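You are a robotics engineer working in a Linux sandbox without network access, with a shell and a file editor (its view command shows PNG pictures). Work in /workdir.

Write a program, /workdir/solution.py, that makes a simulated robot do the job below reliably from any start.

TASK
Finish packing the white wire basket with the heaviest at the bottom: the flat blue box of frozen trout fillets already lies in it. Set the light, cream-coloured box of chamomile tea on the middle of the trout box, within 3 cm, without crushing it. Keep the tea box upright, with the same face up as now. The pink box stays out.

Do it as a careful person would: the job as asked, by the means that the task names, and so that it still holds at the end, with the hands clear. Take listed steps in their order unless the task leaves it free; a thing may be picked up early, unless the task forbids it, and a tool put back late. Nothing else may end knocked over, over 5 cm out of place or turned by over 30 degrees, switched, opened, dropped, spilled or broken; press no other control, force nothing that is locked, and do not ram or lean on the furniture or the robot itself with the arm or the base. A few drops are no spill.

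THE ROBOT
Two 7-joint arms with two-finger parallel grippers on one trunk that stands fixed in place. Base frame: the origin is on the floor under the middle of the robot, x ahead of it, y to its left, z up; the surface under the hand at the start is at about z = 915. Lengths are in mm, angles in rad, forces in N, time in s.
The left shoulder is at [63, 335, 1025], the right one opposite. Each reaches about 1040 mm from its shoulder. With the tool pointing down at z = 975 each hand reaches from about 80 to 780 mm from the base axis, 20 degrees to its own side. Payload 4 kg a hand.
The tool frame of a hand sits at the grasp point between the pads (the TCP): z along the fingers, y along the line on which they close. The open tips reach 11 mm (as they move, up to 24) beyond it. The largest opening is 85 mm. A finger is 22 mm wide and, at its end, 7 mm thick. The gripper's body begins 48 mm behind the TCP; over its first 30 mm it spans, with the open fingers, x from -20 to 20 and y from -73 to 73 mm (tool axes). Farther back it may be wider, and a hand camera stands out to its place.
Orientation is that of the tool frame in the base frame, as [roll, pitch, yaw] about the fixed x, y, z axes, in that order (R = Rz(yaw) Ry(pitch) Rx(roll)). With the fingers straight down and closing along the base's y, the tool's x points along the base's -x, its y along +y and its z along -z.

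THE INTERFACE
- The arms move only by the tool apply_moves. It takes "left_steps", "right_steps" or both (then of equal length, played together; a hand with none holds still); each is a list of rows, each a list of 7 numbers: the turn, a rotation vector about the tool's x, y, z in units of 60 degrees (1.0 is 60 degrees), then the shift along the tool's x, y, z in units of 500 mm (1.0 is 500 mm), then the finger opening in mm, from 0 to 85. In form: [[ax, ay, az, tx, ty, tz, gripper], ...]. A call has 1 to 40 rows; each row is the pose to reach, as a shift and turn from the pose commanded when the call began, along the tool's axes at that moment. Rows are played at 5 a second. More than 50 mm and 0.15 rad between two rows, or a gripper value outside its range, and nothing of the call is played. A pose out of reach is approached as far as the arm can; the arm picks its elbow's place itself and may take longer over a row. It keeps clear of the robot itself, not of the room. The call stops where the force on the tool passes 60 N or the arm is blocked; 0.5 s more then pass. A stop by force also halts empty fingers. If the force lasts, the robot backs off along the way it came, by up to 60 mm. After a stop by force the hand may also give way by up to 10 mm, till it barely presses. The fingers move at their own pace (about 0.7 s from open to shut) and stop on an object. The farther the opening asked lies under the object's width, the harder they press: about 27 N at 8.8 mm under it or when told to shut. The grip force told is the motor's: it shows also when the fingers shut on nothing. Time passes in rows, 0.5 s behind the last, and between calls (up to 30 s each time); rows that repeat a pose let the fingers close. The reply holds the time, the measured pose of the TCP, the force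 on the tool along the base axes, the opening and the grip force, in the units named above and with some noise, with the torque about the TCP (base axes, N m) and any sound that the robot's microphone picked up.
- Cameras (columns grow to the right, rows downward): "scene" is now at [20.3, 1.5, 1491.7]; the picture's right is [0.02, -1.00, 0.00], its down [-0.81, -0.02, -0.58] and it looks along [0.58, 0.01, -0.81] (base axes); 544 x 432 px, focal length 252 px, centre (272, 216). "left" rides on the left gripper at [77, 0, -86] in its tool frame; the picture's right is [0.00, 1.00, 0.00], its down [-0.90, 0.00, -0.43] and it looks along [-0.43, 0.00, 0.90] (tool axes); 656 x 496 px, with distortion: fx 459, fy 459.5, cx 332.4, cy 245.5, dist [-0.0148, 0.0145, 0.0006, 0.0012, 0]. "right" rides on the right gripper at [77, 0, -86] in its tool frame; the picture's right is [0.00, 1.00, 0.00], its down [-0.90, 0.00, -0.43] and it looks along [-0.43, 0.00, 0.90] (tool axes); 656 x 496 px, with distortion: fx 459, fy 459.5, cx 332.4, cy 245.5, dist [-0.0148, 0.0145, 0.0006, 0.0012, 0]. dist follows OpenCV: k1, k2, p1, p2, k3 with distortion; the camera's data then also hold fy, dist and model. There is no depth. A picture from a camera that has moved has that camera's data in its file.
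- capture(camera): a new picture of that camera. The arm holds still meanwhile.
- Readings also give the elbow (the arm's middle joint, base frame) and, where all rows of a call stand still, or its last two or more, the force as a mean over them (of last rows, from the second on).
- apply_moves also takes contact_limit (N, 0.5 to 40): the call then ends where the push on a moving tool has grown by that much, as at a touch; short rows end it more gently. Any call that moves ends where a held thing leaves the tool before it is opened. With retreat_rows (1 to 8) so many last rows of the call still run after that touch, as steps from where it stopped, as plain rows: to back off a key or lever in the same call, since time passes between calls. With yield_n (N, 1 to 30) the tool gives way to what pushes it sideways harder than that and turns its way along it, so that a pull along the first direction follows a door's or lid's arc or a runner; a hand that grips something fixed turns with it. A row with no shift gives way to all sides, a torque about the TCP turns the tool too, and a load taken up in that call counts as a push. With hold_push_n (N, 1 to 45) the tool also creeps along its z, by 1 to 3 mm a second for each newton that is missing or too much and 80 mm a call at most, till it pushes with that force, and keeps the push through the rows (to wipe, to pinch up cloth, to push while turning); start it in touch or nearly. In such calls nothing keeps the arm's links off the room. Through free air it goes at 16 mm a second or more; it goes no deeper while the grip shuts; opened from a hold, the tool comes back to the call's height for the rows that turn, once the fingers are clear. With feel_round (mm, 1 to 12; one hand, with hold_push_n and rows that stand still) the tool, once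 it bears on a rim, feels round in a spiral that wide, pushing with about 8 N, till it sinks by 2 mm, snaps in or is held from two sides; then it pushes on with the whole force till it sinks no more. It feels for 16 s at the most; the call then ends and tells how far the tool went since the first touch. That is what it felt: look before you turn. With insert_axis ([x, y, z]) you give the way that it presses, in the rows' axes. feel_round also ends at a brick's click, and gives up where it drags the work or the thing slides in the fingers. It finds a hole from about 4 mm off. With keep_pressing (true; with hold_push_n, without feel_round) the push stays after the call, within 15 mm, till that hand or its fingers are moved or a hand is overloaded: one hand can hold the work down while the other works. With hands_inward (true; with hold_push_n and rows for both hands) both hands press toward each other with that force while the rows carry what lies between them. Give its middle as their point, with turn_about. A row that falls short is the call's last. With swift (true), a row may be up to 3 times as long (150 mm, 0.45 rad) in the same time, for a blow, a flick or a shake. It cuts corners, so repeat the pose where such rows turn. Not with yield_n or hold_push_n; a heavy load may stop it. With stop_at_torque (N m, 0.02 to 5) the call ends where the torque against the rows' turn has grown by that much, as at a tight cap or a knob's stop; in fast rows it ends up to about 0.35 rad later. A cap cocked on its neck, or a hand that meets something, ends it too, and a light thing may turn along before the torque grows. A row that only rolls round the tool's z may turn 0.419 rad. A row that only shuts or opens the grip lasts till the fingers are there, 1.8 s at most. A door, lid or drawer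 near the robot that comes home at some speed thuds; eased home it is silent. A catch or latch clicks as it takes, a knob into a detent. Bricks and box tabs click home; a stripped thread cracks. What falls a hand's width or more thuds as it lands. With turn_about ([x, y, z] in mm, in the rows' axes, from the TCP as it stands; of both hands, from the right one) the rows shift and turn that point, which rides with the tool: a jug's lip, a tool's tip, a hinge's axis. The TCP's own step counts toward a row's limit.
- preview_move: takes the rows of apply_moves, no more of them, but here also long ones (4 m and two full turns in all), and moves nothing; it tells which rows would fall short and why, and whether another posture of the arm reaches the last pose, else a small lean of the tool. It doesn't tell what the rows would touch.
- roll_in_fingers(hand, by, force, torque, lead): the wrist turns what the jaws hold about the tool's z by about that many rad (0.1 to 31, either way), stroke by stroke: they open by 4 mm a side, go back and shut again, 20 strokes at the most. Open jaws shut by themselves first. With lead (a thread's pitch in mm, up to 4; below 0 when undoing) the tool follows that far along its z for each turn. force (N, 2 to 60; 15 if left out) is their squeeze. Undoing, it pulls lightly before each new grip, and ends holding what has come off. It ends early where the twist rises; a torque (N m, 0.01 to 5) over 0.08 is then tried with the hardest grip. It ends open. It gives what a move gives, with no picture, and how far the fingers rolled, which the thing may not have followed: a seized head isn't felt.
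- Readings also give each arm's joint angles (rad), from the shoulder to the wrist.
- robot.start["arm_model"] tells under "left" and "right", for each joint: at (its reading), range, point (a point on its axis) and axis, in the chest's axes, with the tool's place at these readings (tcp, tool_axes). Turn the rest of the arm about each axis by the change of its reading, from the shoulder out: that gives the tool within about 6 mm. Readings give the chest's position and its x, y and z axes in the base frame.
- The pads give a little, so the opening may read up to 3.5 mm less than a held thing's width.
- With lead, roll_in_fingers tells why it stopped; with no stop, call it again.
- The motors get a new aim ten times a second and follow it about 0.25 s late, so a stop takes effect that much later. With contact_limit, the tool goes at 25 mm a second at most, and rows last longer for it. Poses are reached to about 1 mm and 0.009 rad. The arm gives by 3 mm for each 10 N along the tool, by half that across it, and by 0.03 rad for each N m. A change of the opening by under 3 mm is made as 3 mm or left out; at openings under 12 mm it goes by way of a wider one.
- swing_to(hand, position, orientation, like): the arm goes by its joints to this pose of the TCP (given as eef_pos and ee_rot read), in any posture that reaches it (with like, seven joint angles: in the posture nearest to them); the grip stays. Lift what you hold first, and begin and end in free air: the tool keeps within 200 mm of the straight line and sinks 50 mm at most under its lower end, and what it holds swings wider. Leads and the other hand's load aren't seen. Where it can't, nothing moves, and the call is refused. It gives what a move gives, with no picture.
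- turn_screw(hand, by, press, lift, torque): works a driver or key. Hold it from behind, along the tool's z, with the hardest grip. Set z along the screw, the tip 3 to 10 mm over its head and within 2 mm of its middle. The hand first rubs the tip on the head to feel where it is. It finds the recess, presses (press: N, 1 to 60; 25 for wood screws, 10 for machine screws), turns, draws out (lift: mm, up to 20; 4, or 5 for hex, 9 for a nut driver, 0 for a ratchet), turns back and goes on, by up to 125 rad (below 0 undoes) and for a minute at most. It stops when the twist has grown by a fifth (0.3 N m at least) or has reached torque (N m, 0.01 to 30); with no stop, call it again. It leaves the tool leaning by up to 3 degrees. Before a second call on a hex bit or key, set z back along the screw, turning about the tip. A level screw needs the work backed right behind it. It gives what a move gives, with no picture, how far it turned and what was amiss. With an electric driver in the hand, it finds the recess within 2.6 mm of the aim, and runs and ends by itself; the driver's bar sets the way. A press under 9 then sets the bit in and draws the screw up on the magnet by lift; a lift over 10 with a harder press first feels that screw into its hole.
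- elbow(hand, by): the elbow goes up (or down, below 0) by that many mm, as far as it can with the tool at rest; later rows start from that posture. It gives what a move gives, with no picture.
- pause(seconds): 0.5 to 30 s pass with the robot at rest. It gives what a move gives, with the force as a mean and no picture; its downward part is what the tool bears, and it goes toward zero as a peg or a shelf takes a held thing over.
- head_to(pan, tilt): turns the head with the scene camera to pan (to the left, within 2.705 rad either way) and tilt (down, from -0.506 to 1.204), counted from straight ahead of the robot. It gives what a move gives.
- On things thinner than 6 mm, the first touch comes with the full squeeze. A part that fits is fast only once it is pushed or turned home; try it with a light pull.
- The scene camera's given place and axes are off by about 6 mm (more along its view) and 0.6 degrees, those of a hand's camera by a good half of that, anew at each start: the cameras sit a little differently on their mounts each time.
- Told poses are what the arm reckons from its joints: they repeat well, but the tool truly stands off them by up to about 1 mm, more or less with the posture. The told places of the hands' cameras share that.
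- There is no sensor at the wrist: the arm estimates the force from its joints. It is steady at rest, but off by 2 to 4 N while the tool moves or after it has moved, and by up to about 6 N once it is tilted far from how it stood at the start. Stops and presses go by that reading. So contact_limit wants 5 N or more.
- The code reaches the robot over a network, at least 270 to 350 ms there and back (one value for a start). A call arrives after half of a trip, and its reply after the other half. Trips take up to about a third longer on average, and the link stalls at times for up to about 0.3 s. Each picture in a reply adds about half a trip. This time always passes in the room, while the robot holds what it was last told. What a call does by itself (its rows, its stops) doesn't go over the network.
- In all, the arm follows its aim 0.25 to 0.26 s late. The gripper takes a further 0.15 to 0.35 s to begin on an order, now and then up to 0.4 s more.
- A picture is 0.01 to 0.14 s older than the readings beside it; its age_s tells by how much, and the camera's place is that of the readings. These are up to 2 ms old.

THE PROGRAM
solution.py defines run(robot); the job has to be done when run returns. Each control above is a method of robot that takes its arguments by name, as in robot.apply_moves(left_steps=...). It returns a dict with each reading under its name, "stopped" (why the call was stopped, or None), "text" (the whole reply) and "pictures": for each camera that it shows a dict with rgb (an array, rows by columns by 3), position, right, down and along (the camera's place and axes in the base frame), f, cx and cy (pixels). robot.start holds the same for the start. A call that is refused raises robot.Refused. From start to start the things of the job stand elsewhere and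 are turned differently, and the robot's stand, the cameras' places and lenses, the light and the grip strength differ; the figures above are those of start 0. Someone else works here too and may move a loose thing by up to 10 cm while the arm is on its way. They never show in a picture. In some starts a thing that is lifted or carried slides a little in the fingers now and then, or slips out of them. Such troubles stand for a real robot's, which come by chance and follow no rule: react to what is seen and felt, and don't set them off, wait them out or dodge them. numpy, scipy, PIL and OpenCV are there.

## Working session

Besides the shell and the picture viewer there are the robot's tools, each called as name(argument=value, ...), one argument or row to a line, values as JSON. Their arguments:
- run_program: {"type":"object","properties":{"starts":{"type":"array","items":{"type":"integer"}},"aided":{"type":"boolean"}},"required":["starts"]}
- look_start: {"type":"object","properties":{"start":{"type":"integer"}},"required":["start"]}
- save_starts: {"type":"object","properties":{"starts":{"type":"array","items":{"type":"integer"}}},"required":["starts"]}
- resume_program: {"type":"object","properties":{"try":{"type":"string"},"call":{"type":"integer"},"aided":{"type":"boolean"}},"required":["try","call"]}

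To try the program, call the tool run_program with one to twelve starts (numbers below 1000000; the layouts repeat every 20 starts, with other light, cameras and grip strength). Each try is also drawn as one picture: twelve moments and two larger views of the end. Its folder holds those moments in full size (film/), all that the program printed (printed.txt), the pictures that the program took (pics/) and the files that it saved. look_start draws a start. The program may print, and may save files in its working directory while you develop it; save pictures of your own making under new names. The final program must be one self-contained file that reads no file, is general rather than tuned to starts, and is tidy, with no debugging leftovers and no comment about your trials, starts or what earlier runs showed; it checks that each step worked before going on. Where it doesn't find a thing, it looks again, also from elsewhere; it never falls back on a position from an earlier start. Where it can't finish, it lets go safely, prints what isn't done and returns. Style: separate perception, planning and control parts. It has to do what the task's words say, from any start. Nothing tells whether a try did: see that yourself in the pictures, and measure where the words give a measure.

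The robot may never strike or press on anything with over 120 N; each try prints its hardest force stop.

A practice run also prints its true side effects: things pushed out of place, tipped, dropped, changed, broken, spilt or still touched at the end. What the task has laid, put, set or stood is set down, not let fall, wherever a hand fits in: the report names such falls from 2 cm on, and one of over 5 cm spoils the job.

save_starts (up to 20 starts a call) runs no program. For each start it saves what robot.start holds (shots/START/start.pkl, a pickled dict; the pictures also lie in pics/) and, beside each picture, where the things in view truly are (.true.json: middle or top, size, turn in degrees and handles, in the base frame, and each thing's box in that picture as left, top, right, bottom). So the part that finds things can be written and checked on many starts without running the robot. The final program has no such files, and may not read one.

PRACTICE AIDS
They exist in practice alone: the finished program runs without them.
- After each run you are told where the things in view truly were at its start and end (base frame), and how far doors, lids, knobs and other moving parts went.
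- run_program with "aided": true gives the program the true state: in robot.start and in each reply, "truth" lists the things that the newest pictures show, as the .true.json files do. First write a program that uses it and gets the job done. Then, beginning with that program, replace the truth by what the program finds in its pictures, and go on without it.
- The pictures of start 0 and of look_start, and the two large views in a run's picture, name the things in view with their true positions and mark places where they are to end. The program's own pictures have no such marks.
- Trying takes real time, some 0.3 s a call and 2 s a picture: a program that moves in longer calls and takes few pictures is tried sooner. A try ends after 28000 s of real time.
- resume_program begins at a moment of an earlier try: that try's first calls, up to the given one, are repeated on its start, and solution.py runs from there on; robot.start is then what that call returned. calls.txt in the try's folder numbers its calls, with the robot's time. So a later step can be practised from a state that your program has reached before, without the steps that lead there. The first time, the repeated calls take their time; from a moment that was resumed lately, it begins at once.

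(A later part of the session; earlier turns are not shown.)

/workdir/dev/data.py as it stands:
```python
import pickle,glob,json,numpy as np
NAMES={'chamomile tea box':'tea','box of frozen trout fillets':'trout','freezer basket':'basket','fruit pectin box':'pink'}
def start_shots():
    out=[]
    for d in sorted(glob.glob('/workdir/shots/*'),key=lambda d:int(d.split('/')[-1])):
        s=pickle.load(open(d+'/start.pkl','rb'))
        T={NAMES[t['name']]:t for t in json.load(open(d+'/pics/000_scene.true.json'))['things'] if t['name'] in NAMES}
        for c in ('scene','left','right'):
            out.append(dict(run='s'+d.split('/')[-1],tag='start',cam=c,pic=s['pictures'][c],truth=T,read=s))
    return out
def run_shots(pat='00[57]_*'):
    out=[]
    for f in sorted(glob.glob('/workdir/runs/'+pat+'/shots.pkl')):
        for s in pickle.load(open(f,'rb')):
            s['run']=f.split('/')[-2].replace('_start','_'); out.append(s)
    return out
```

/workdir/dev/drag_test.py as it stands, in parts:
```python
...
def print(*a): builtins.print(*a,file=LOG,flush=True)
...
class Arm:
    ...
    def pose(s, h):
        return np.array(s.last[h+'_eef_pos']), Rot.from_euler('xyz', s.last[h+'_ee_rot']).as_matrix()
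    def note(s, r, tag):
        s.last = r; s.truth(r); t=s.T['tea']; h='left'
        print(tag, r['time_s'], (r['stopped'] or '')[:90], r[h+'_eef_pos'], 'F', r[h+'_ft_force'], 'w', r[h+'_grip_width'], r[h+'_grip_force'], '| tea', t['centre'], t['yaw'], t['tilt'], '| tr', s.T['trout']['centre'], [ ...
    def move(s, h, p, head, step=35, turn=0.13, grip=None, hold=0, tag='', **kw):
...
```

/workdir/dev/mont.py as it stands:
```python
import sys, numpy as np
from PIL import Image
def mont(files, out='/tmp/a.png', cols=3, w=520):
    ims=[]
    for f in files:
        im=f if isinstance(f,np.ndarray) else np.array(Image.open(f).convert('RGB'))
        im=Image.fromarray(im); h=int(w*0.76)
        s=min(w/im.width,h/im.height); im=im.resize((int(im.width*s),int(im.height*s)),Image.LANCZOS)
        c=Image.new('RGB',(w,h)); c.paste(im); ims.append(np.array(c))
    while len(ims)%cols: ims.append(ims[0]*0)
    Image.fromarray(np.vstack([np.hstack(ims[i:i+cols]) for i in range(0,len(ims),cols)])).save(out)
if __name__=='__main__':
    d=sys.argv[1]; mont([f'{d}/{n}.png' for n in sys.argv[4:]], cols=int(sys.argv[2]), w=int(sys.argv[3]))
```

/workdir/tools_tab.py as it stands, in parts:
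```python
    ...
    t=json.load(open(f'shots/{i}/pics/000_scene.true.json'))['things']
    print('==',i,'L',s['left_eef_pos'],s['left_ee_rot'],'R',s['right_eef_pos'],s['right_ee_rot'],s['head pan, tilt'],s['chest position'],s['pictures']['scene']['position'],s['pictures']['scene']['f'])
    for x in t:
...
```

View /tmp/a.png

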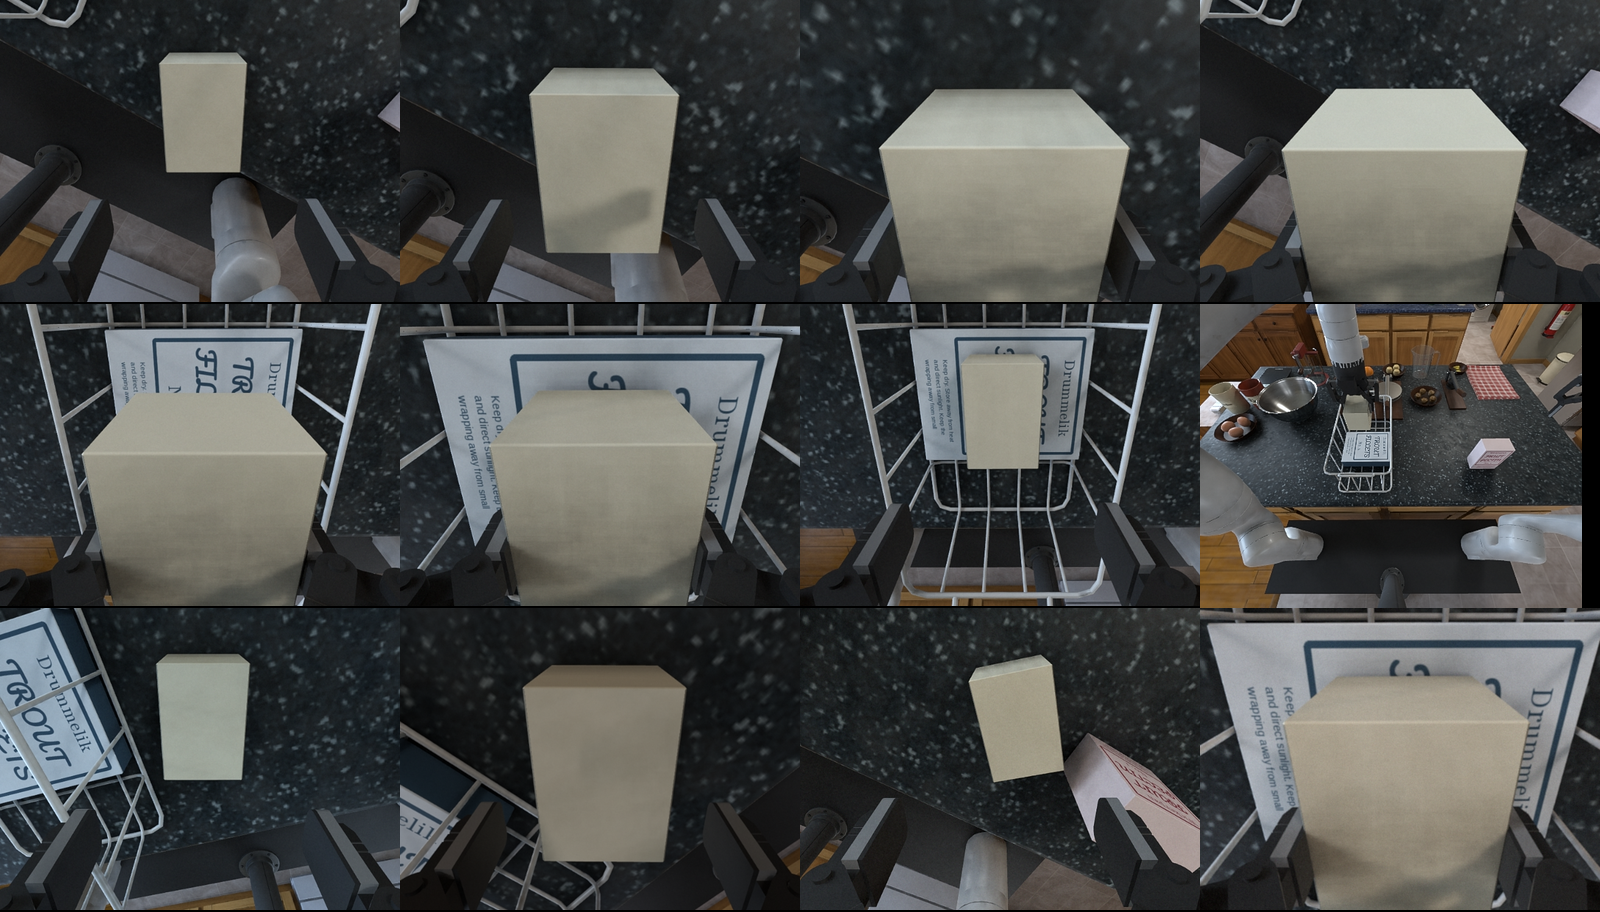

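```bash
cd /workdir; cat > dev/p0_head.py <<'E'
"""Set the chamomile tea box on the middle of the trout box in the wire basket.

Parts: geometry, perception (box models fitted to pictures), planning (reach and
clearance of the hand), control (guarded moves) and the job that ties them together.
Lengths are in mm, angles in rad, forces in N.
"""
import itertools
from dataclasses import dataclass, replace

import cv2
import numpy as np
from scipy.spatial.transform import Rotation

COUNTER_Z = 915.0
TEA_SIZE = (100.0, 70.0, 70.0)
TROUT_SIZE = (150.0, 190.0, 40.0)
PINK_SIZE = (100.0, 52.0, 130.0)
BASKET_SIZE = (346.0, 206.0, 170.0)     # outside the wires, without the handles
BASKET_HANDLE = 26.0                    # how far a handle stands out from each end
WIRE = 6.0
TROUT_TOP = COUNTER_Z + WIRE + TROUT_SIZE[2]
RIM_Z = COUNTER_Z + BASKET_SIZE[2]
WORK_AREA = ((120.0, 720.0), (-560.0, 520.0))
UP = np.array([0.0, 0.0, 1.0])


# ---------------------------------------------------------------- geometry

def turn(axis, angle):
    return Rotation.from_euler(axis, angle).as_matrix()


def wrap(angle, period=2 * np.pi):
    return (angle + period / 2) % period - period / 2


def level(angle):
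    """The level unit vector at this angle from the base's x."""
    return np.array([np.cos(angle), np.sin(angle), 0.0])


CORNER_SIGNS = np.array(list(itertools.product((-1.0, 1.0), repeat=3)))


@dataclass(frozen=True)
class Box:
    centre: np.ndarray
    axes: np.ndarray
    size: np.ndarray

    @staticmethod
    def standing(x, y, foot, yaw, size):
        return Box(np.array([x, y, foot + size[2] / 2]), turn("z", yaw), np.array(size, float))

    @staticmethod
    def spanning(low, high):
        low, high = np.array(low, float), np.array(high, float)
        return Box((low + high) / 2, np.eye(3), high - low)

    @property
    def yaw(self):
        return float(np.arctan2(self.axes[1, 0], self.axes[0, 0]))

    @property
    def tilt(self):
        return float(np.arccos(np.clip(self.axes[2, 2], -1, 1)))

    @property
    def top(self):
        return float(self.corners()[:, 2].max())

    @property
    def foot(self):
        return float(self.corners()[:, 2].min())

    def corners(self):
        return self.outward(CORNER_SIGNS * self.size / 2)

    def outward(self, points):
        """Points in the box's own axes, given in the frame that the box lies in."""
        return points @ self.axes.T + self.centre

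    def inward(self, points):
        return (points - self.centre) @ self.axes

    def shifted(self, shift):
        return replace(self, centre=self.centre + shift)

    def carried_by(self, position, axes):
        """This box, given in a frame's own axes, as it lies when the frame has that pose."""
        return Box(position + axes @ self.centre, axes @ self.axes, self.size)

    def seen_from(self, position, axes):
        return Box(axes.T @ (self.centre - position), axes.T @ self.axes, self.size)

    def distance(self, points):
        """Signed distance of the points from the surface, below 0 inside."""
        over = np.abs(self.inward(points)) - self.size / 2
        return np.linalg.norm(np.maximum(over, 0), axis=-1) + np.minimum(over.max(axis=-1), 0)

    def surface(self, spacing):
        ticks = [np.linspace(-s / 2, s / 2, int(np.ceil(s / spacing)) + 1) for s in self.size]
        grid = np.stack(np.meshgrid(*ticks), axis=-1).reshape(-1, 3)
        return self.outward(grid[np.isclose(np.abs(grid), self.size / 2).any(axis=1)])

E
cat > dev/p1_see.py <<'E'

# ---------------------------------------------------------------- perception

def ramp(value, low, high):
    return np.clip((value - low) / (high - low), 0, 1)


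class View:
    """An undistorted picture with its camera, and the boxes known to block the view."""

    def __init__(self, picture, blockers=()):
        self.origin = np.array(picture["position"], float)
        self.axes = np.array([picture[k] for k in ("right", "down", "along")], float)
        self.focal = np.array([picture["f"], picture.get("fy", picture["f"])], float)
        self.middle = np.array([picture["cx"], picture["cy"]], float)
        rgb = np.asarray(picture["rgb"], np.float32)
        self.height, self.width = rgb.shape[:2]
        if picture.get("dist") is not None:
            matrix = np.array([[self.focal[0], 0, self.middle[0]], [0, self.focal[1], self.middle[1]], [0, 0, 1]])
            maps = cv2.initUndistortRectifyMap(matrix, np.array(picture["dist"], float), None, matrix,
                                               (self.width, self.height), cv2.CV_32FC1)
            rgb = cv2.remap(rgb, *maps, cv2.INTER_LINEAR, borderMode=cv2.BORDER_REPLICATE)
        red, green, blue = cv2.split(cv2.GaussianBlur(rgb, (0, 0), 0.8))
        self.light = (red + green + blue) / 3
        self.channels = cv2.merge([self.light, 2.5 * (red - green), 2.5 * (green - blue)])
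        soft = np.log(cv2.GaussianBlur(rgb, (0, 0), 1.3) + 6)
        self.hue = soft[..., :2] - soft[..., 1:]        # log red/green, log green/blue
        self.free = np.zeros((self.height, self.width), np.uint8)
        self.free[4:-4, 4:-4] = 1
        for box in blockers:
            self.free[self.mask(box.corners(), grow=5) > 0] = 0
        self.counter_light, self.counter_hue = self._counter_colour()

    def depth(self, points):
        return (points - self.origin) @ self.axes[2]

    def project(self, points):
        local = (points - self.origin) @ self.axes.T
        return self.middle + self.focal * local[..., :2] / np.maximum(local[..., 2:], 5.0)

    def on_plane(self, pixels, z):
        """Where the pixels' rays meet the level plane at height z."""
        flat = (np.asarray(pixels, float) - self.middle) / self.focal
        rays = flat @ self.axes[:2] + self.axes[2]
        return self.origin + rays * (z - self.origin[2]) / np.minimum(rays[..., 2:], -1e-3)

    def pixels_per_mm(self, point):
        return self.focal[0] / max(self.depth(point), 20.0)

    def outline(self, points):
        return cv2.convexHull(np.clip(self.project(points), -4000, 4000).astype(np.float32))[:, 0]

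    def mask(self, points, grow=0):
        """The pixels inside the outline of these points."""
        mask = np.zeros((self.height, self.width), np.uint8)
        outline = np.round(self.outline(points)).astype(np.int32)
        cv2.fillConvexPoly(mask, outline, 1)
        if grow:
            cv2.polylines(mask, [outline], True, int(grow > 0), 2 * abs(grow))
        return mask

    @staticmethod
    def sample(image, pixels):
        pixels = np.asarray(pixels, np.float32)
        grid = pixels.reshape(len(pixels), -1, 2)
        values = cv2.remap(image, grid[..., 0].copy(), grid[..., 1].copy(), cv2.INTER_LINEAR)
        return values.reshape(pixels.shape[:-1] + image.shape[2:])

    def _counter_colour(self):
        """Brightness and hue of the counter, which stand for the light and the colour cast."""
        pixels = np.mgrid[0:self.width:4, 0:self.height:4].reshape(2, -1).T
        shown = in_work_area(self.on_plane(pixels, COUNTER_Z)) & (self.free[pixels[:, 1], pixels[:, 0]] > 0)
        columns, rows = (pixels[shown] if shown.sum() > 200 else pixels).T
        light = self.light[rows, columns]
        dark = light <= np.percentile(light, 60)
        return max(float(np.median(light[dark])), 15.0), np.median(self.hue[rows, columns][dark], axis=0)


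def in_work_area(points):
    (x_low, x_high), (y_low, y_high) = WORK_AREA
    return (points[..., 0] > x_low) & (points[..., 0] < x_high) & (points[..., 1] > y_low) & (points[..., 1] < y_high)


def colour_map(view, colour):
    """How well each pixel suits "cream", "pink" or "label" (the trout box's pale top), from 0 to 1."""
    red, yellow = np.moveaxis(view.hue - view.counter_hue, -1, 0)
    bright = ramp(view.light / view.counter_light, 1.3, 1.9)
    if colour == "cream":
        return bright * ramp(yellow, 0.03, 0.08) * ramp(yellow, 0.36, 0.28) * ramp(red - yellow, 0.07, 0.02)
    if colour == "pink":
        return bright * ramp(red, 0.04, 0.09) * ramp(red, 0.45, 0.35) * ramp(red - yellow, 0.02, 0.07)
    return ramp(view.light / view.counter_light, 1.6, 2.4) * ramp(yellow, 0.09, 0.04) * ramp(red, 0.10, 0.05)


def likeness_map(view, patch):
    """How well each pixel suits the colour found in the patch, from 0 to 1."""
    hue, light = np.median(view.hue[patch], axis=0), np.median(view.light[patch])
    off = np.linalg.norm(view.hue - hue, axis=-1)
    return (ramp(off, 0.11, 0.05) * ramp(view.light / light, 0.4, 0.6)).astype(np.float32)


@dataclass(frozen=True)
class Sighting:
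    box: Box
    support: float      # share of the unhidden outline that lies on an edge in the picture
    fill: float         # how well the inside has the box's colour
    shown: float        # share of the outline that is in the picture and unhidden

    @property
    def merit(self):
        return self.support + 0.5 * self.fill


def face_corners(box, top_only):
    corners = box.corners()
    return corners[CORNER_SIGNS[:, 2] > 0] if top_only else corners


def fit_region(view, likeness, box, top_only, yaws):
    """Slide and turn a standing box till its outline covers the most pixels of its colour."""
    shrink = max(1, int(view.pixels_per_mm(box.centre) * 2))
    gain = ((likeness - 0.4) * view.free)[::shrink, ::shrink]
    mask = np.zeros(gain.shape, np.uint8)
    offsets = face_corners(replace(box, centre=np.zeros(3), axes=np.eye(3)), top_only)

    def covered(x, y, yaw):
        cos, sin = np.cos(yaw), np.sin(yaw)
        corners = offsets @ [[cos, sin, 0], [-sin, cos, 0], [0, 0, 1]] + [x, y, box.centre[2]]
        outline = np.round(view.outline(corners) * 8 / shrink).astype(np.int32)
        left, top = np.maximum(outline.min(axis=0) // 8, 0)
        right, bottom = np.maximum(outline.max(axis=0) // 8 + 2, 0)
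        mask[top:bottom, left:right] = 0
        cv2.fillConvexPoly(mask, outline, 1, shift=3)
        return float((gain[top:bottom, left:right] * mask[top:bottom, left:right]).sum())

    def climb(pose, steps):
        best = covered(*pose)
        for step in steps:
            for _ in range(8):
                trials = pose + np.vstack([np.eye(3), -np.eye(3)]) * [step, step, step / 60]
                scores = [covered(*trial) for trial in trials]
                if max(scores) <= best:
                    break
                best, pose = max(scores), trials[np.argmax(scores)]
        return best, pose

    rough = sorted((climb(np.array([*box.centre[:2], yaw]), (12, 5)) for yaw in yaws), key=lambda r: -r[0])
    poses = [climb(pose, (2.5, 1))[1] for _, pose in rough[:2]]
    return [Box(np.array([x, y, box.centre[2]]), turn("z", yaw), box.size) for x, y, yaw in poses]


def edge_samples(view, box, top_only):
    """Points on the box's outline, in its own axes, with the outward normal of each in the picture."""
    half = box.size / 2
    eye = box.inward(view.origin)
    centre = view.project(face_corners(box, top_only).mean(axis=0))
    points, normals = [], []
    for axis, signs in itertools.product(range(3), itertools.product((-1, 1), repeat=2)):
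        others = [a for a in range(3) if a != axis]
        facing = [eye[a] * s > half[a] for a, s in zip(others, signs)]
        if not (axis < 2 and signs[1] > 0 if top_only else facing[0] != facing[1]):
            continue
        ends = np.zeros((2, 3))
        ends[:, axis] = -half[axis], half[axis]
        ends[:, others] = half[others] * signs
        start, end = view.project(box.outward(ends))
        length = np.linalg.norm(end - start)
        if length < 6:
            continue
        normal = np.array([end[1] - start[1], start[0] - end[0]]) / length
        shares = np.linspace(0.08, 0.92, int(np.clip(length / 4, 3, 30)))[:, None]
        points.append(ends[0] + shares * (ends[1] - ends[0]))
        normals.append(np.tile(normal * np.sign(normal @ (start - centre)), (len(shares), 1)))
    if not points:
        return np.zeros((0, 3)), np.zeros((0, 2))
    return np.vstack(points), np.vstack(normals)


def find_edges(view, likeness, pixels, normals, reach):
    """Along each normal, the offset of the best step out of the box's colour, and its strength."""
    steps = np.arange(-reach - 3, reach + 3.1, 1.0)
    tangents = normals[:, ::-1] * [1, -1]
    grid = (pixels[:, None, None] + steps[:, None, None] * normals[:, None, None]
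            + np.array([-2.0, 0.0, 2.0])[:, None] * tangents[:, None, None])
    colour = view.sample(view.channels, grid).mean(axis=2)
    like = view.sample(likeness, grid).mean(axis=2)
    slope = np.linalg.norm(colour[:, 2:] - colour[:, :-2], axis=-1)
    inner = slope[:, 2:-2]
    peaked = (inner >= slope[:, 1:-3]) & (inner >= slope[:, 3:-1])
    score = peaked * np.sqrt(inner) * (0.15 + like[:, :-6]) * (1.3 - like[:, 6:])
    best = np.argmax(score * (1 - 0.3 * (steps[3:-3] / reach) ** 2), axis=1)
    rows = np.arange(len(pixels))
    before, peak, after = (slope[rows, best + k] for k in (1, 2, 3))
    between = 0.5 * (before - after) / np.minimum(before - 2 * peak + after, -1e-6)
    return steps[3:-3][best] + np.clip(between, -0.5, 0.5), peak * peaked[rows, best]


def fit_edges(view, likeness, box, slack, reaches, top_only=False):
    """Draw the box's outline onto the picture's edges.

    slack gives how far the box may shift along and turn about each of its own axes;
    reaches are the search widths in pixels, one for each round.
    """
    slack = np.array(slack, float)
    least_edge = 0.07 * max(view.counter_light * 2.5, 100.0)

    def moved(change):
        return Box(box.outward(change[:3] * slack[:3]),
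                   box.axes @ Rotation.from_rotvec(change[3:] * slack[3:]).as_matrix(), box.size)

    change = np.zeros(6)
    for reach in reaches:
        points, normals = edge_samples(view, moved(change), top_only)
        if len(points) < 12:
            return None
        pixels = view.project(moved(change).outward(points))
        unhidden = view.sample(view.free, pixels) > 0
        if unhidden.sum() < 12:
            return None
        points, normals, pixels = points[unhidden], normals[unhidden], pixels[unhidden]
        offsets, strength = find_edges(view, likeness, pixels, normals, reach)
        targets, found = pixels + offsets[:, None] * normals, strength > least_edge

        def misses(change):
            return ((view.project(moved(change).outward(points)) - targets) * normals).sum(axis=1)

        for scale in (reach / 2, reach / 4, reach / 8 + 0.4):
            miss = misses(change)
            slopes = np.stack([(misses(change + 1e-3 * e) - miss) / 1e-3 for e in np.eye(6)], axis=1)
            weighted = slopes.T * found / (1 + (miss / scale) ** 2) / 4
            change = change - np.linalg.solve(weighted @ slopes + np.eye(6), weighted @ miss + change)
    result = moved(change)
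    inside = (view.mask(face_corners(result, top_only), grow=-2) & view.free) > 0
    if not inside.any():
        return None
    tolerance = 1.0 + 0.4 * view.pixels_per_mm(result.centre)
    return Sighting(result, float(np.mean(found & (np.abs(misses(change)) < tolerance))),
                    float(likeness[inside].mean()), float(unhidden.mean()))


def colour_blobs(view, suits, z, width, area):
    """The patches of a colour that are about wide and large enough for a box's top at height z."""
    scale = view.focal[0] / max(view.origin[2] - z, 60.0)
    kernel = cv2.getStructuringElement(cv2.MORPH_ELLIPSE, (int(width * scale * 0.1) * 2 + 1,) * 2)
    solid = cv2.morphologyEx((suits > 0.5).astype(np.uint8) & view.free, cv2.MORPH_OPEN, kernel)
    count, labels, stats, middles = cv2.connectedComponentsWithStats(solid)
    blobs = []
    for k in range(1, count):
        point = view.on_plane(middles[k], z)
        share = stats[k, cv2.CC_STAT_AREA] / view.pixels_per_mm(point) ** 2 / area
        if in_work_area(point) and 0.2 < share < 5:
            blobs.append((abs(np.log(share)), k, point))
    return [(labels == k, point) for _, k, point in sorted(blobs)[:5]]


STANDING_SLACK = (30, 30, 3, 1e-4, 1e-4, 0.4)
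SEARCH_YAWS = np.arange(6) * np.pi / 6


def fit_standing(view, likeness, guess, top_only=False):
    """The best fit near the guess for a box that stands level at the guess's height."""
    scale = view.pixels_per_mm(guess.centre)
    reaches = [int(np.clip(mm * scale, 2, 14)) for mm in (7, 5, 3, 2)]
    fits = [fit_edges(view, likeness, box, STANDING_SLACK, reaches, top_only)
            for box in fit_region(view, likeness, guess, top_only, SEARCH_YAWS)]
    return max(filter(None, fits), key=lambda s: s.merit, default=None)


def find_plain_box(view, colour, stances):
    """The best sighting of a box of one colour; stances are the (size, foot height) it may have."""
    size, foot = stances[0]
    sightings = []
    for patch, _ in colour_blobs(view, colour_map(view, colour), foot + size[2], min(size), size[0] * size[1]):
        likeness = likeness_map(view, patch)
        middle = np.argwhere(patch).mean(axis=0)[::-1]
        for size, foot in stances:
            x, y, _ = view.on_plane(middle, foot + 0.7 * size[2])
            sightings.append(fit_standing(view, likeness, Box.standing(x, y, foot, 0.0, size)))
    good = [s for s in sightings if s and s.support > 0.55 and s.fill > 0.6 and s.shown > 0.5]
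    return max(good, key=lambda s: s.merit, default=None)


def find_trout(view):
    """The trout box, by its pale label with dark print."""
    likeness = colour_map(view, "label").astype(np.float32)
    smear = 12 * view.focal[0] / (view.origin[2] - TROUT_TOP)
    smooth = cv2.GaussianBlur(likeness, (0, 0), smear)
    sightings = []
    for _, (x, y, _) in colour_blobs(view, smooth, TROUT_TOP, TROUT_SIZE[0], TROUT_SIZE[0] * TROUT_SIZE[1]):
        guess = Box.standing(x, y, TROUT_TOP - TROUT_SIZE[2], 0.0, TROUT_SIZE)
        sightings.append(fit_standing(view, likeness, guess, top_only=True))
    good = [s for s in sightings if s and s.support > 0.5 and s.fill > 0.6 and s.shown > 0.5]
    return max(good, key=lambda s: s.merit, default=None)

E
cat > dev/t_see.py <<'E'
import sys,time; sys.path.insert(0,'/workdir/dev')
from data import *
exec(open('/workdir/dev/p0_head.py').read()+open('/workdir/dev/p1_see.py').read())
def tbox(t): return Box(np.array(t['centre']),turn('z',np.radians(t['yaw'])),np.array(t['size']))
def err(s,t,cam):
    if s is None: return None
    d=s.box.centre-t['centre']
    return [*d, np.degrees(wrap(s.box.yaw-np.radians(t['yaw']),np.pi)), s.support,s.fill,s.shown]
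def rep(name,R):
    bad=[k for k,v in R if v is None]; V=np.array([v for k,v in R if v is not None])
    print(name,len(R),'missed',bad)
    if len(V):
        print('  mean',V.mean(0).round(2),'\n  sd',V.std(0).round(2),'\n  maxabs',np.abs(V[:,:4]).max(0).round(1),'min',V[:,4:].min(0).round(2))
if __name__=='__main__':
    S=start_shots()+run_shots(); R={k:[] for k in('tea','pink','trout')}; t0=time.time()
    for s in S:
        if s['cam']!='scene' or s['tag'] not in('start','survey'): continue
        v=View(s['pic'])
        R['tea'].append((s['run'],err(find_plain_box(v,'cream',[(TEA_SIZE,915.)]),s['truth']['tea'],v)))
        R['pink'].append((s['run'],err(find_plain_box(v,'pink',[(PINK_SIZE,915.)]),s['truth']['pink'],v)))
        R['trout'].append((s['run'],err(find_trout(v),s['truth']['trout'],v)))
    for k in R: rep(k,R[k])
    print((time.time()-t0)/len(R['tea']))
E
python3 dev/t_see.py
```

```text
tea 33 missed ['s6']
  mean [ 0.75  0.54  0.05 -0.25  0.97  0.88  1.  ] 
  sd [7.46 6.45 0.52 0.68 0.1  0.09 0.  ] 
  maxabs [20.  15.2  1.1  2.4] min [0.59 0.71 1.  ]
pink 33 missed []
  mean [-0.11  0.54 -0.11 -0.23  0.97  0.88  1.  ] 
  sd [6.39 6.38 0.83 1.75 0.07 0.03 0.  ] 
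  maxabs [16.1 16.1  1.4  5.3] min [0.75 0.79 1.  ]
trout 33 missed []
  mean [-0.95 -0.43  0.41 -0.07  0.91  1.    1.  ] 
  sd [6.43 8.37 0.73 0.36 0.11 0.   0.  ] 
  maxabs [19.6 18.9  1.8  0.9] min [0.56 0.99 1.  ]
0.08755414413683342
```

```bash
cd /workdir; cat > dev/p2_hand.py <<'E'

def tip_reach(opening):
    """How far the fingertips stand beyond the TCP."""
    return 24.0 - 13.0 * (opening / 85.0) ** 2.4


def finger_boxes(opening, margin=0.0):
    """The pads and their links, in the tool's axes."""
    gap, tip = opening / 2, tip_reach(opening)
    one_side = [((-11, gap, tip - 38), (11, gap + 7.5, tip)),
                ((-14, gap + 5, tip - 50), (14, gap + 16, tip - 24)),
                ((-20, gap, -95), (20, 0.45 * gap + 55, tip - 43))]
    boxes = [Box.spanning(np.array(low) - margin, np.array(high) + margin) for low, high in one_side]
    return boxes + [replace(box, centre=box.centre * [1, -1, 1]) for box in boxes]
E
cat > dev/t2.py <<'E'
exec(open('/workdir/dev/t_see.py').read().split("if __name__")[0]); exec(open('/workdir/dev/p2_hand.py').read())
from mont import mont
def tool(s): 
    c=s['cam']; return np.array(s['read'][c+'_eef_pos']),Rotation.from_euler('xyz',s['read'][c+'_ee_rot']).as_matrix()
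def view(s,extra=()):
    if s['cam']=='scene': return View(s['pic'],extra)
    return View(s['pic'],[b.carried_by(*tool(s)) for b in finger_boxes(s['read'][s['cam']+'_grip_width'],3)]+list(extra))
def draw(s,v,boxes,crop=None):
    im=s['pic']['rgb'].copy(); im[v.free==0]=im[v.free==0]//2+np.array([60,0,0],np.uint8)
    k=3 if crop is not None else 1
    im=cv2.resize(im,None,fx=k,fy=k,interpolation=cv2.INTER_CUBIC)
    for b in boxes:
        if b is None: continue
        b=getattr(b,'box',b); uv=(v.project(b.corners())+.5)*k-.5
        for i in range(8):
            for j in (1,2,4):
                if not i&j: cv2.line(im,tuple((uv[i]*8).astype(int)),tuple((uv[i|j]*8).astype(int)),(0,255,0),1,cv2.LINE_AA,3)
    if crop is not None:
        u,w=(v.project(np.array(crop,float))*k).astype(int); im=im[max(w-130,0):w+130,max(u-170,0):u+170]
    return np.ascontiguousarray(im)
if __name__=='__main__':
    S=start_shots()+run_shots(); ims=[]; R={}
    for s in S:
        if s['cam']=='scene' and s['tag'] in('start','survey'):
            v=view(s)
            for n,f in (('tea',find_plain_box(v,'cream',[(TEA_SIZE,915.)])),('trout',find_trout(v))):
                if f is None or f.support<.7: ims.append(draw(s,v,[f],s['truth'][n]['centre'])); print(s['run'],n,f and f.support)
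        if s['cam']=='left' and s['tag'] in('hover1120','hover1020','trout') and s['run']!='007_36':
            v=view(s); n='trout' if s['tag']=='trout' else 'tea'
            f=find_trout(v) if n=='trout' else find_plain_box(v,'cream',[(TEA_SIZE,915.)])
            e=err(f,s['truth'][n],v)
            if e: e[:3]=tool(s)[1].T@np.array(e[:3])
            R.setdefault(s['tag'],[]).append((s['run'],e))
            if f is None or f.support<.8: ims.append(draw(s,v,[f])); print(s['run'],s['tag'],f and f.support)
    for k in R: rep(k,R[k])
    print([(k,np.round(e[:3],1).tolist()) for k,e in R['hover1020'] if e])
    mont(ims[:12],cols=4,w=340)
E
python3 dev/t2.py
```

```text
s0 trout 0.559322033898305
s2 tea 0.6388888888888888
s6 tea None
005_0 trout 0.6101694915254238
005_2 tea 0.5945945945945946
005_2 hover1020 None
007_24 hover1020 0.7777777777777778
trout 12 missed []
  mean [0.45 0.5  1.31 0.11 1.   0.95 1.  ] 
  sd [2.83 2.95 3.81 0.21 0.   0.03 0.  ] 
  maxabs [6.3 5.2 8.5 0.5] min [1.   0.87 1.  ]
hover1120 16 missed []
  mean [ 0.23  0.63  2.87 -0.05  1.    0.98  1.  ] 
  sd [2.64 2.23 3.68 0.35 0.   0.01 0.  ] 
  maxabs [5.5 5.2 9.5 0.8] min [1.   0.96 1.  ]
hover1020 19 missed ['005_2']
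  mean [-1.75  1.8   2.78 -4.96  0.99  0.97  0.97] 
  sd [6.580e+00 5.150e+00 3.540e+00 2.033e+01 5.000e-02 2.000e-02 1.100e-01] 
  maxabs [27.  21.1  9.5 88.8] min [0.78 0.93 0.56]
[('005_0', [-1.5, -1.3, -4.4]), ('005_1', [3.8, 1.2, -0.9]), ('005_2', [-1.7, 0.3, 6.1]), ('005_2', [-2.1, 0.4, 6.0]), ('005_2', [-2.1, 0.5, 5.8]), ('005_2', [-1.8, 0.2, 5.9]), ('007_23', [-5.7, 0.4, 9.5]), ('007_24', [-27.0, 21.1, 0.2]), ('007_24', [-0.2, 5.5, 1.7]), ('007_26', [4.6, 5.4, 5.4]), ('007_27', [1.3, -0.7, 3.0]), ('007_27', [1.3, -0.6, 3.5]), ('007_28', [-2.4, -1.3, 5.1]), ('007_28', [-2.0, -1.5, 5.0]), ('007_29', [0.8, -2.1, -0.9]), ('007_31', [1.7, -0.7, -2.4]), ('007_33', [-0.4, 4.0, 0.8]), ('007_37', [2.1, 1.6, 0.7])]
```

View /tmp/a.png

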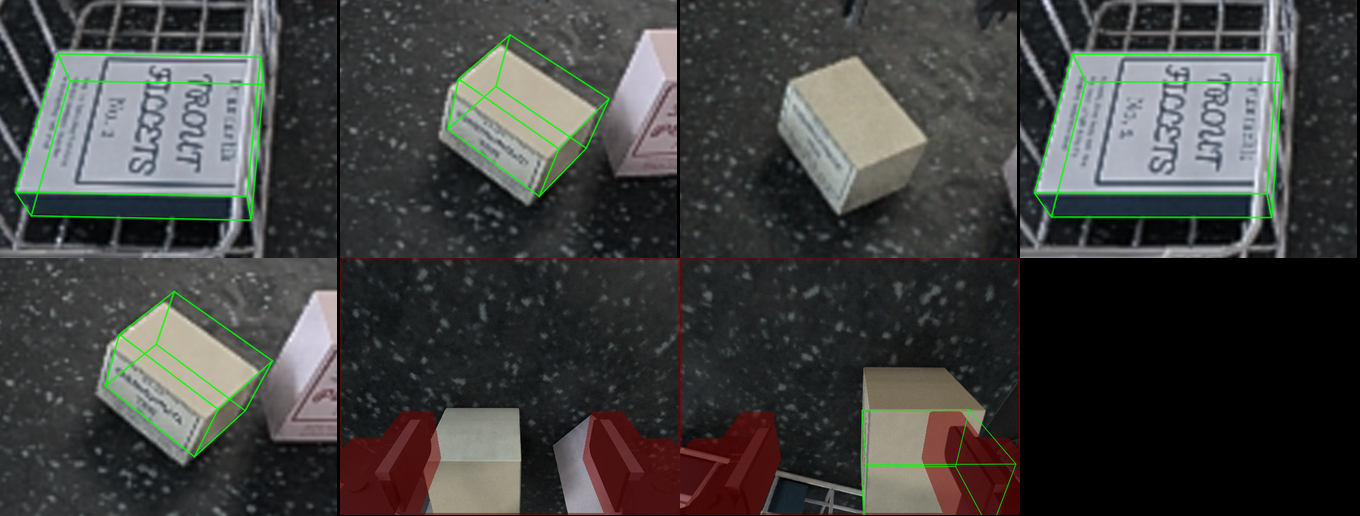

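```bash
cd /workdir; python3 - <<'E'
s=open('dev/p1_see.py').read()
a=s.index('def likeness_map'); b=s.index('@dataclass(frozen=True)\nclass Sighting')
s=s[:a]+'''def likeness_map(view, patch):
    """How well each pixel suits the colour found in the patch: 0 if dark, half if only as bright, else 1."""
    hue, light = np.median(view.hue[patch], axis=0), np.median(view.light[patch])
    same_hue = ramp(np.linalg.norm(view.hue - hue, axis=-1), 0.14, 0.05)
    floor = min(max(0.35 * light, 1.15 * view.counter_light), 0.6 * light)
    return ((0.5 + 0.5 * same_hue) * ramp(view.light, floor, floor + 0.2 * light)).astype(np.float32)


'''+s[b:]
s=s.replace("# how well the inside has the box's colour","# how well the top face has the box's colour")
s=s.replace("inside = (view.mask(face_corners(result, top_only), grow=-2) & view.free) > 0","inside = (view.mask(face_corners(result, True), grow=-2) & view.free) > 0")
s=s.replace("s.support > 0.55 and s.fill > 0.6 and s.shown > 0.5","s.support > 0.6 and s.fill > 0.7 and s.shown > 0.6")
s=s.replace("s.support > 0.5 and s.fill > 0.6 and s.shown > 0.5","s.support > 0.45 and s.fill > 0.6 and s.shown > 0.6")
s+='''
def track_trout(view, trout):
    """The trout box near its known place, also when much of it is hidden."""
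    likeness = colour_map(view, "label").astype(np.float32)
    scale = view.pixels_per_mm(trout.centre)
    reaches = [int(np.clip(mm * scale, 2, 14)) for mm in (6, 4, 3, 2)]
    sighting = fit_edges(view, likeness, trout, (10, 10, 1, 1e-4, 1e-4, 0.05), reaches, top_only=True)
    return sighting if sighting and sighting.support > 0.7 and sighting.fill > 0.6 else None


def find_basket(view, trout):
    """The basket round the trout box: the pose that lays its rim and foot frame on thin bright lines."""
    width = int(2 * WIRE * view.pixels_per_mm(trout.centre + 120 * UP)) // 2 * 2 + 3
    lines = cv2.morphologyEx(view.light, cv2.MORPH_TOPHAT, np.ones((width, width), np.uint8))
    lines = cv2.GaussianBlur(np.minimum(lines / view.counter_light, 1.5), (0, 0), 1.0) * view.free
    half = np.array(BASKET_SIZE[:2]) / 2 - WIRE / 2
    run = np.linspace(-0.8, 0.8, 24)[:, None]
    ring = np.vstack([half * (run * np.eye(2)[k] + sign * np.eye(2)[1 - k]) for k in (0, 1) for sign in (-1, 1)])
    frames = np.vstack([np.c_[ring, np.full(len(ring), z)] for z in (COUNTER_Z + WIRE / 2, RIM_Z - WIRE / 2)])
    play = half[0] - TROUT_SIZE[0] / 2
    shifts = np.array(list(itertools.product(np.arange(-play, play, 3), np.arange(-12, 13, 3), [0.0])))
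    best, basket = 0.5, None
    for yaw in trout.yaw + np.radians(np.arange(-4, 5, 2)):
        middles = trout.centre * [1, 1, 0] + shifts @ turn("z", yaw).T
        scores = view.sample(lines, view.project(middles[:, None] + frames @ turn("z", yaw).T)).mean(axis=1)
        if scores.max() > best:
            best, basket = scores.max(), Box.standing(*middles[scores.argmax(), :2], COUNTER_Z, yaw, BASKET_SIZE)
    return basket


HELD_SLACK = (15, 3, 15, 0.015, 0.25, 0.015)


def track_held(view, expected):
    """The tea box between the pads, where it may have slid or swung since it was last seen."""
    patch = (view.mask(face_corners(replace(expected, size=expected.size * [0.6, 0.6, 1]), True)) & view.free) > 0
    if not patch.any() or np.median(colour_map(view, "cream")[patch]) < 0.2:
        return None
    likeness = likeness_map(view, patch)
    best = None
    for swing, along, sunk in itertools.product((0, -0.17, 0.17, -0.35, 0.35), (0, -10, 10), (0, 9, 18, 27)):
        guess = Box(expected.outward(np.array([along, 0.0, -sunk])), expected.axes @ turn("y", swing), expected.size)
        sighting = fit_edges(view, likeness, guess, HELD_SLACK, (24, 14, 8, 4))
        if sighting and (best is None or sighting.merit > best.merit + 0.02):
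            best = sighting
        if best and best.support > 0.92:
            break
    return best if best and best.support > 0.65 and best.fill > 0.7 else None

'''
open('dev/p1_see.py','w').write(s)
E
cat > dev/t3.py <<'E'
exec(open('/workdir/dev/t2.py').read().split("if __name__")[0])
S=start_shots()+run_shots(); ims=[]; R={}; t0=time.time()
for s in S:
    if s['run']=='007_36': continue
    if s['tag']=='trout' or (s['cam']=='scene' and s['tag'] in('start','survey')):
        v=view(s); f=find_trout(v); b=find_basket(v,f.box)
        R.setdefault('basket'+s['cam'],[]).append((s['run'],b and [*(b.centre-f.box.centre),np.degrees(wrap(b.yaw,np.pi)),1,1,1]))
        if s['run']=='007_23': ims.append(draw(s,v,[b,f],b.centre if s['cam']=='scene' else None))
    if s['cam']=='left' and s['tag']=='gripped': held=tbox(s['truth']['tea']).seen_from(*tool(s))
    if s['cam']=='left' and s['tag'] in('gripped','lift','raise','carry','lower'):
        v=view(s); f=track_held(v,held.carried_by(*tool(s))); e=err(f,s['truth']['tea'],v)
        if e:
            e[:3]=tool(s)[1].T@np.array(e[:3]); e[3]=np.degrees(f.box.tilt)
            if s['tag']=='gripped': e0=np.array(e[:3])
            e[:3]-=e0
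        R.setdefault(s['tag'],[]).append((s['run'],e))
        if f is None or f.support<.9 or np.abs(e[:3]).max()>3: ims.append(draw(s,v,[f])); print(s['run'],s['tag'],e and np.round(e,2))
        if f and s['tag'] in('carry','lower'):
            v=view(s,[f.box]); R.setdefault('tr'+s['tag'],[]).append((s['run'],err(track_trout(v,tbox(s['truth']['trout'])),s['truth']['trout'],v)))
    if s['tag']=='done':
        v=view(s); f=find_plain_box(v,'cream',[(TEA_SIZE,961.),(TEA_SIZE,915.)])
        R.setdefault('done'+s['cam'],[]).append((s['run'],err(f,s['truth']['tea'],v)))
        if f: v=view(s,[f.box]); R.setdefault('donetr'+s['cam'],[]).append((s['run'],err(find_trout(v),s['truth']['trout'],v)))
for k,r in R.items():
    V=np.array([v for _,v in r if v is not None]); print(k,len(r),'miss',[n for n,v in r if v is None],*(('maxabs',np.abs(V[:,:4]).max(0).round(1),'min',V[:,4:].min(0).round(2)) if len(V) else ()))
mont(ims[:8],cols=4,w=340)
E
python3 dev/t2.py | head -8; python3 dev/t3.py
```

```text
s0 trout 0.559322033898305
005_0 trout 0.6101694915254238
005_2 hover1020 None
trout 12 missed []
  mean [0.45 0.5  1.31 0.11 1.   0.95 1.  ] 
  sd [2.83 2.95 3.81 0.21 0.   0.03 0.  ] 
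  maxabs [6.3 5.2 8.5 0.5] min [1.   0.87 1.  ]
hover1120 16 missed []Traceback (most recent call last):
  File "/workdir/dev/t3.py", line 1, in <module>
    exec(open('/workdir/dev/t2.py').read().split("if __name__")[0])
    ~~~~^^^^^^^^^^^^^^^^^^^^^^^^^^^^^^^^^^^^^^^^^^^^^^^^^^^^^^^^^^^
  File "<string>", line 1
    exec(open('/workdir/dev/t_see.py').read().split("
                                                    ^
SyntaxError: unterminated string literal (detected at line 1)
```

View /tmp/a.png

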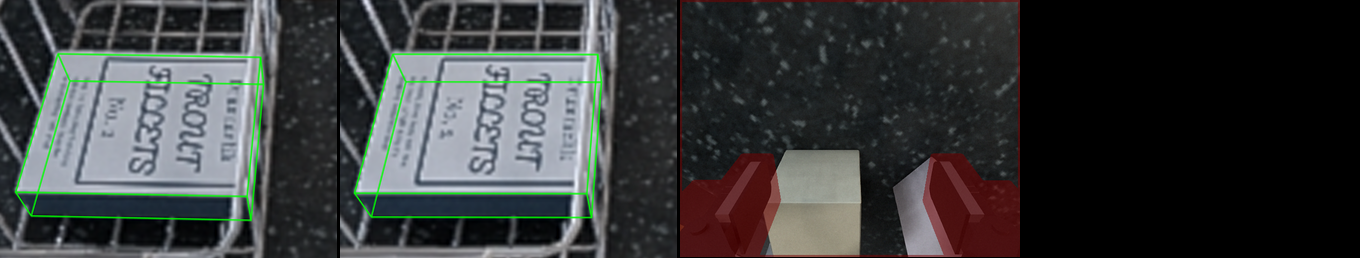

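```bash
cd /workdir; python3 - <<'E'
a=open('dev/t_see.py').read().split("if __name__")[0]
b=open('dev/t2.py').read().split("\nif __name__")[0].split('\n',1)[1]
open('dev/common.py','w').write(a+"exec(open('/workdir/dev/p2_hand.py').read())\n"+b+'\n')
for f in('t3.py',):
    s=open('dev/'+f).read().split('\n',1)[1]
    open('dev/'+f,'w').write("exec(open('/workdir/dev/common.py').read())\n"+s)
E
python3 dev/t3.py
```

```text
005_0 lower None
005_1 lower None
007_23 lower None
007_24 lower None
007_26 lower None
007_27 lower None
007_28 raise None
007_28 lower None
007_29 lower None
007_31 lower None
007_33 lower None
007_37 lower None
basketscene 32 miss [] maxabs [28.   9.1 60.1  2.9] min [1. 1. 1.]
basketleft 12 miss [] maxabs [68.   3.3 67.5  0.5] min [1. 1. 1.]
gripped 12 miss [] maxabs [0.  0.  0.  0.9] min [0.97 0.99 0.52]
lift 12 miss [] maxabs [1.1 1.2 0.5 1.3] min [0.98 0.99 0.52]
raise 12 miss ['007_28'] maxabs [0.8 0.8 0.3 1.5] min [0.98 0.97 0.52]
carry 11 miss [] maxabs [0.9 1.8 0.6 1.5] min [0.97 0.98 0.52]
trcarry 11 miss ['007_28'] maxabs [4.  5.1 1.2 0.5] min [0.72 0.68 0.42]
lower 11 miss ['005_0', '005_1', '007_23', '007_24', '007_26', '007_27', '007_28', '007_29', '007_31', '007_33', '007_37']
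doneleft 11 miss [] maxabs [5.9 4.1 8.4 0.8] min [0.73 1.   1.  ]
donetrleft 11 miss [] maxabs [5.6 4.  8.3 0.5] min [0.98 0.67 0.85]
donescene 11 miss [] maxabs [34.  16.9 45.6  2.9] min [0.76 1.   1.  ]
donetrscene 11 miss [] maxabs [18.9 18.4  1.2  0.8] min [0.64 0.95 0.77]
```

View /tmp/a.png

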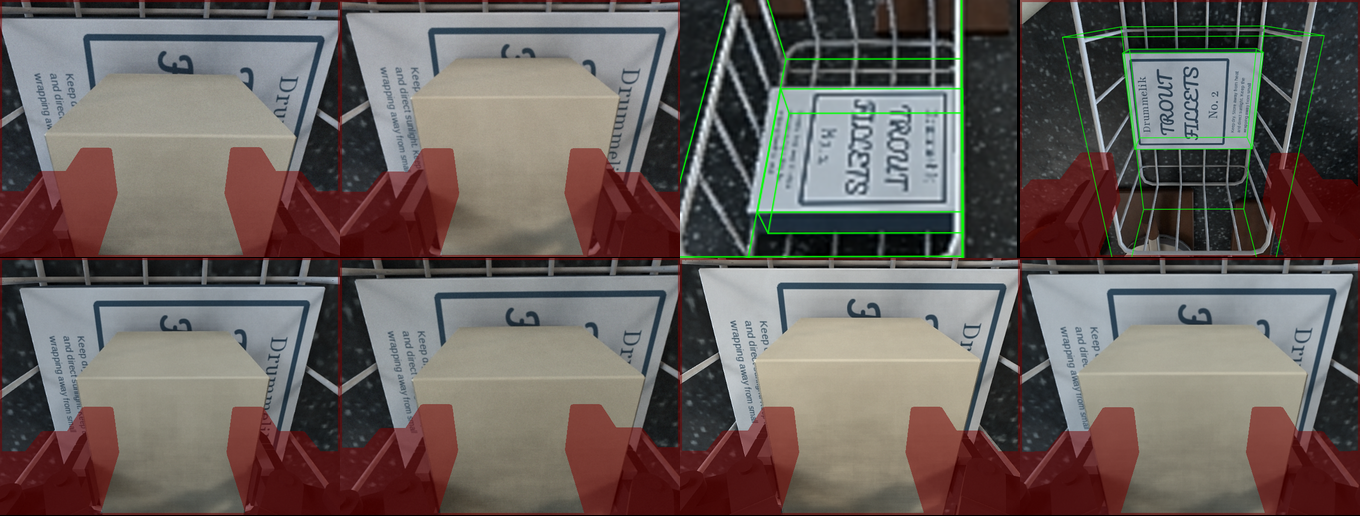

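```bash
cd /workdir; cat > /tmp/t.py <<'E'
exec(open('/workdir/dev/common.py').read())
from PIL import Image
ims=[]
for n,z in (('005_left',918),('011_left',918),('008_left',1082),('011_left',1082),('006_scene',918),('006_scene',1082)):
    p=json.load(open(f'runs/004_start0/pics/{n}.json')); p['rgb']=np.array(Image.open(f'runs/004_start0/pics/{n}.png').convert('RGB'))
    v=View(p); X,Y=np.meshgrid(np.arange(-220,221)+409.,np.arange(-130,131)+150.)
    im=v.sample(p['rgb'],v.project(np.stack([X,Y,X*0+z],-1))).copy()
    cv2.rectangle(im,(220-170,30),(220+170,230),(0,255,0),1); ims.append(im)
Image.fromarray(np.vstack([np.hstack(ims[0:6:2]),np.hstack(ims[1:6:2])])).save('/tmp/a.png')
E
python3 /tmp/t.py
```

```text
(no output)
```

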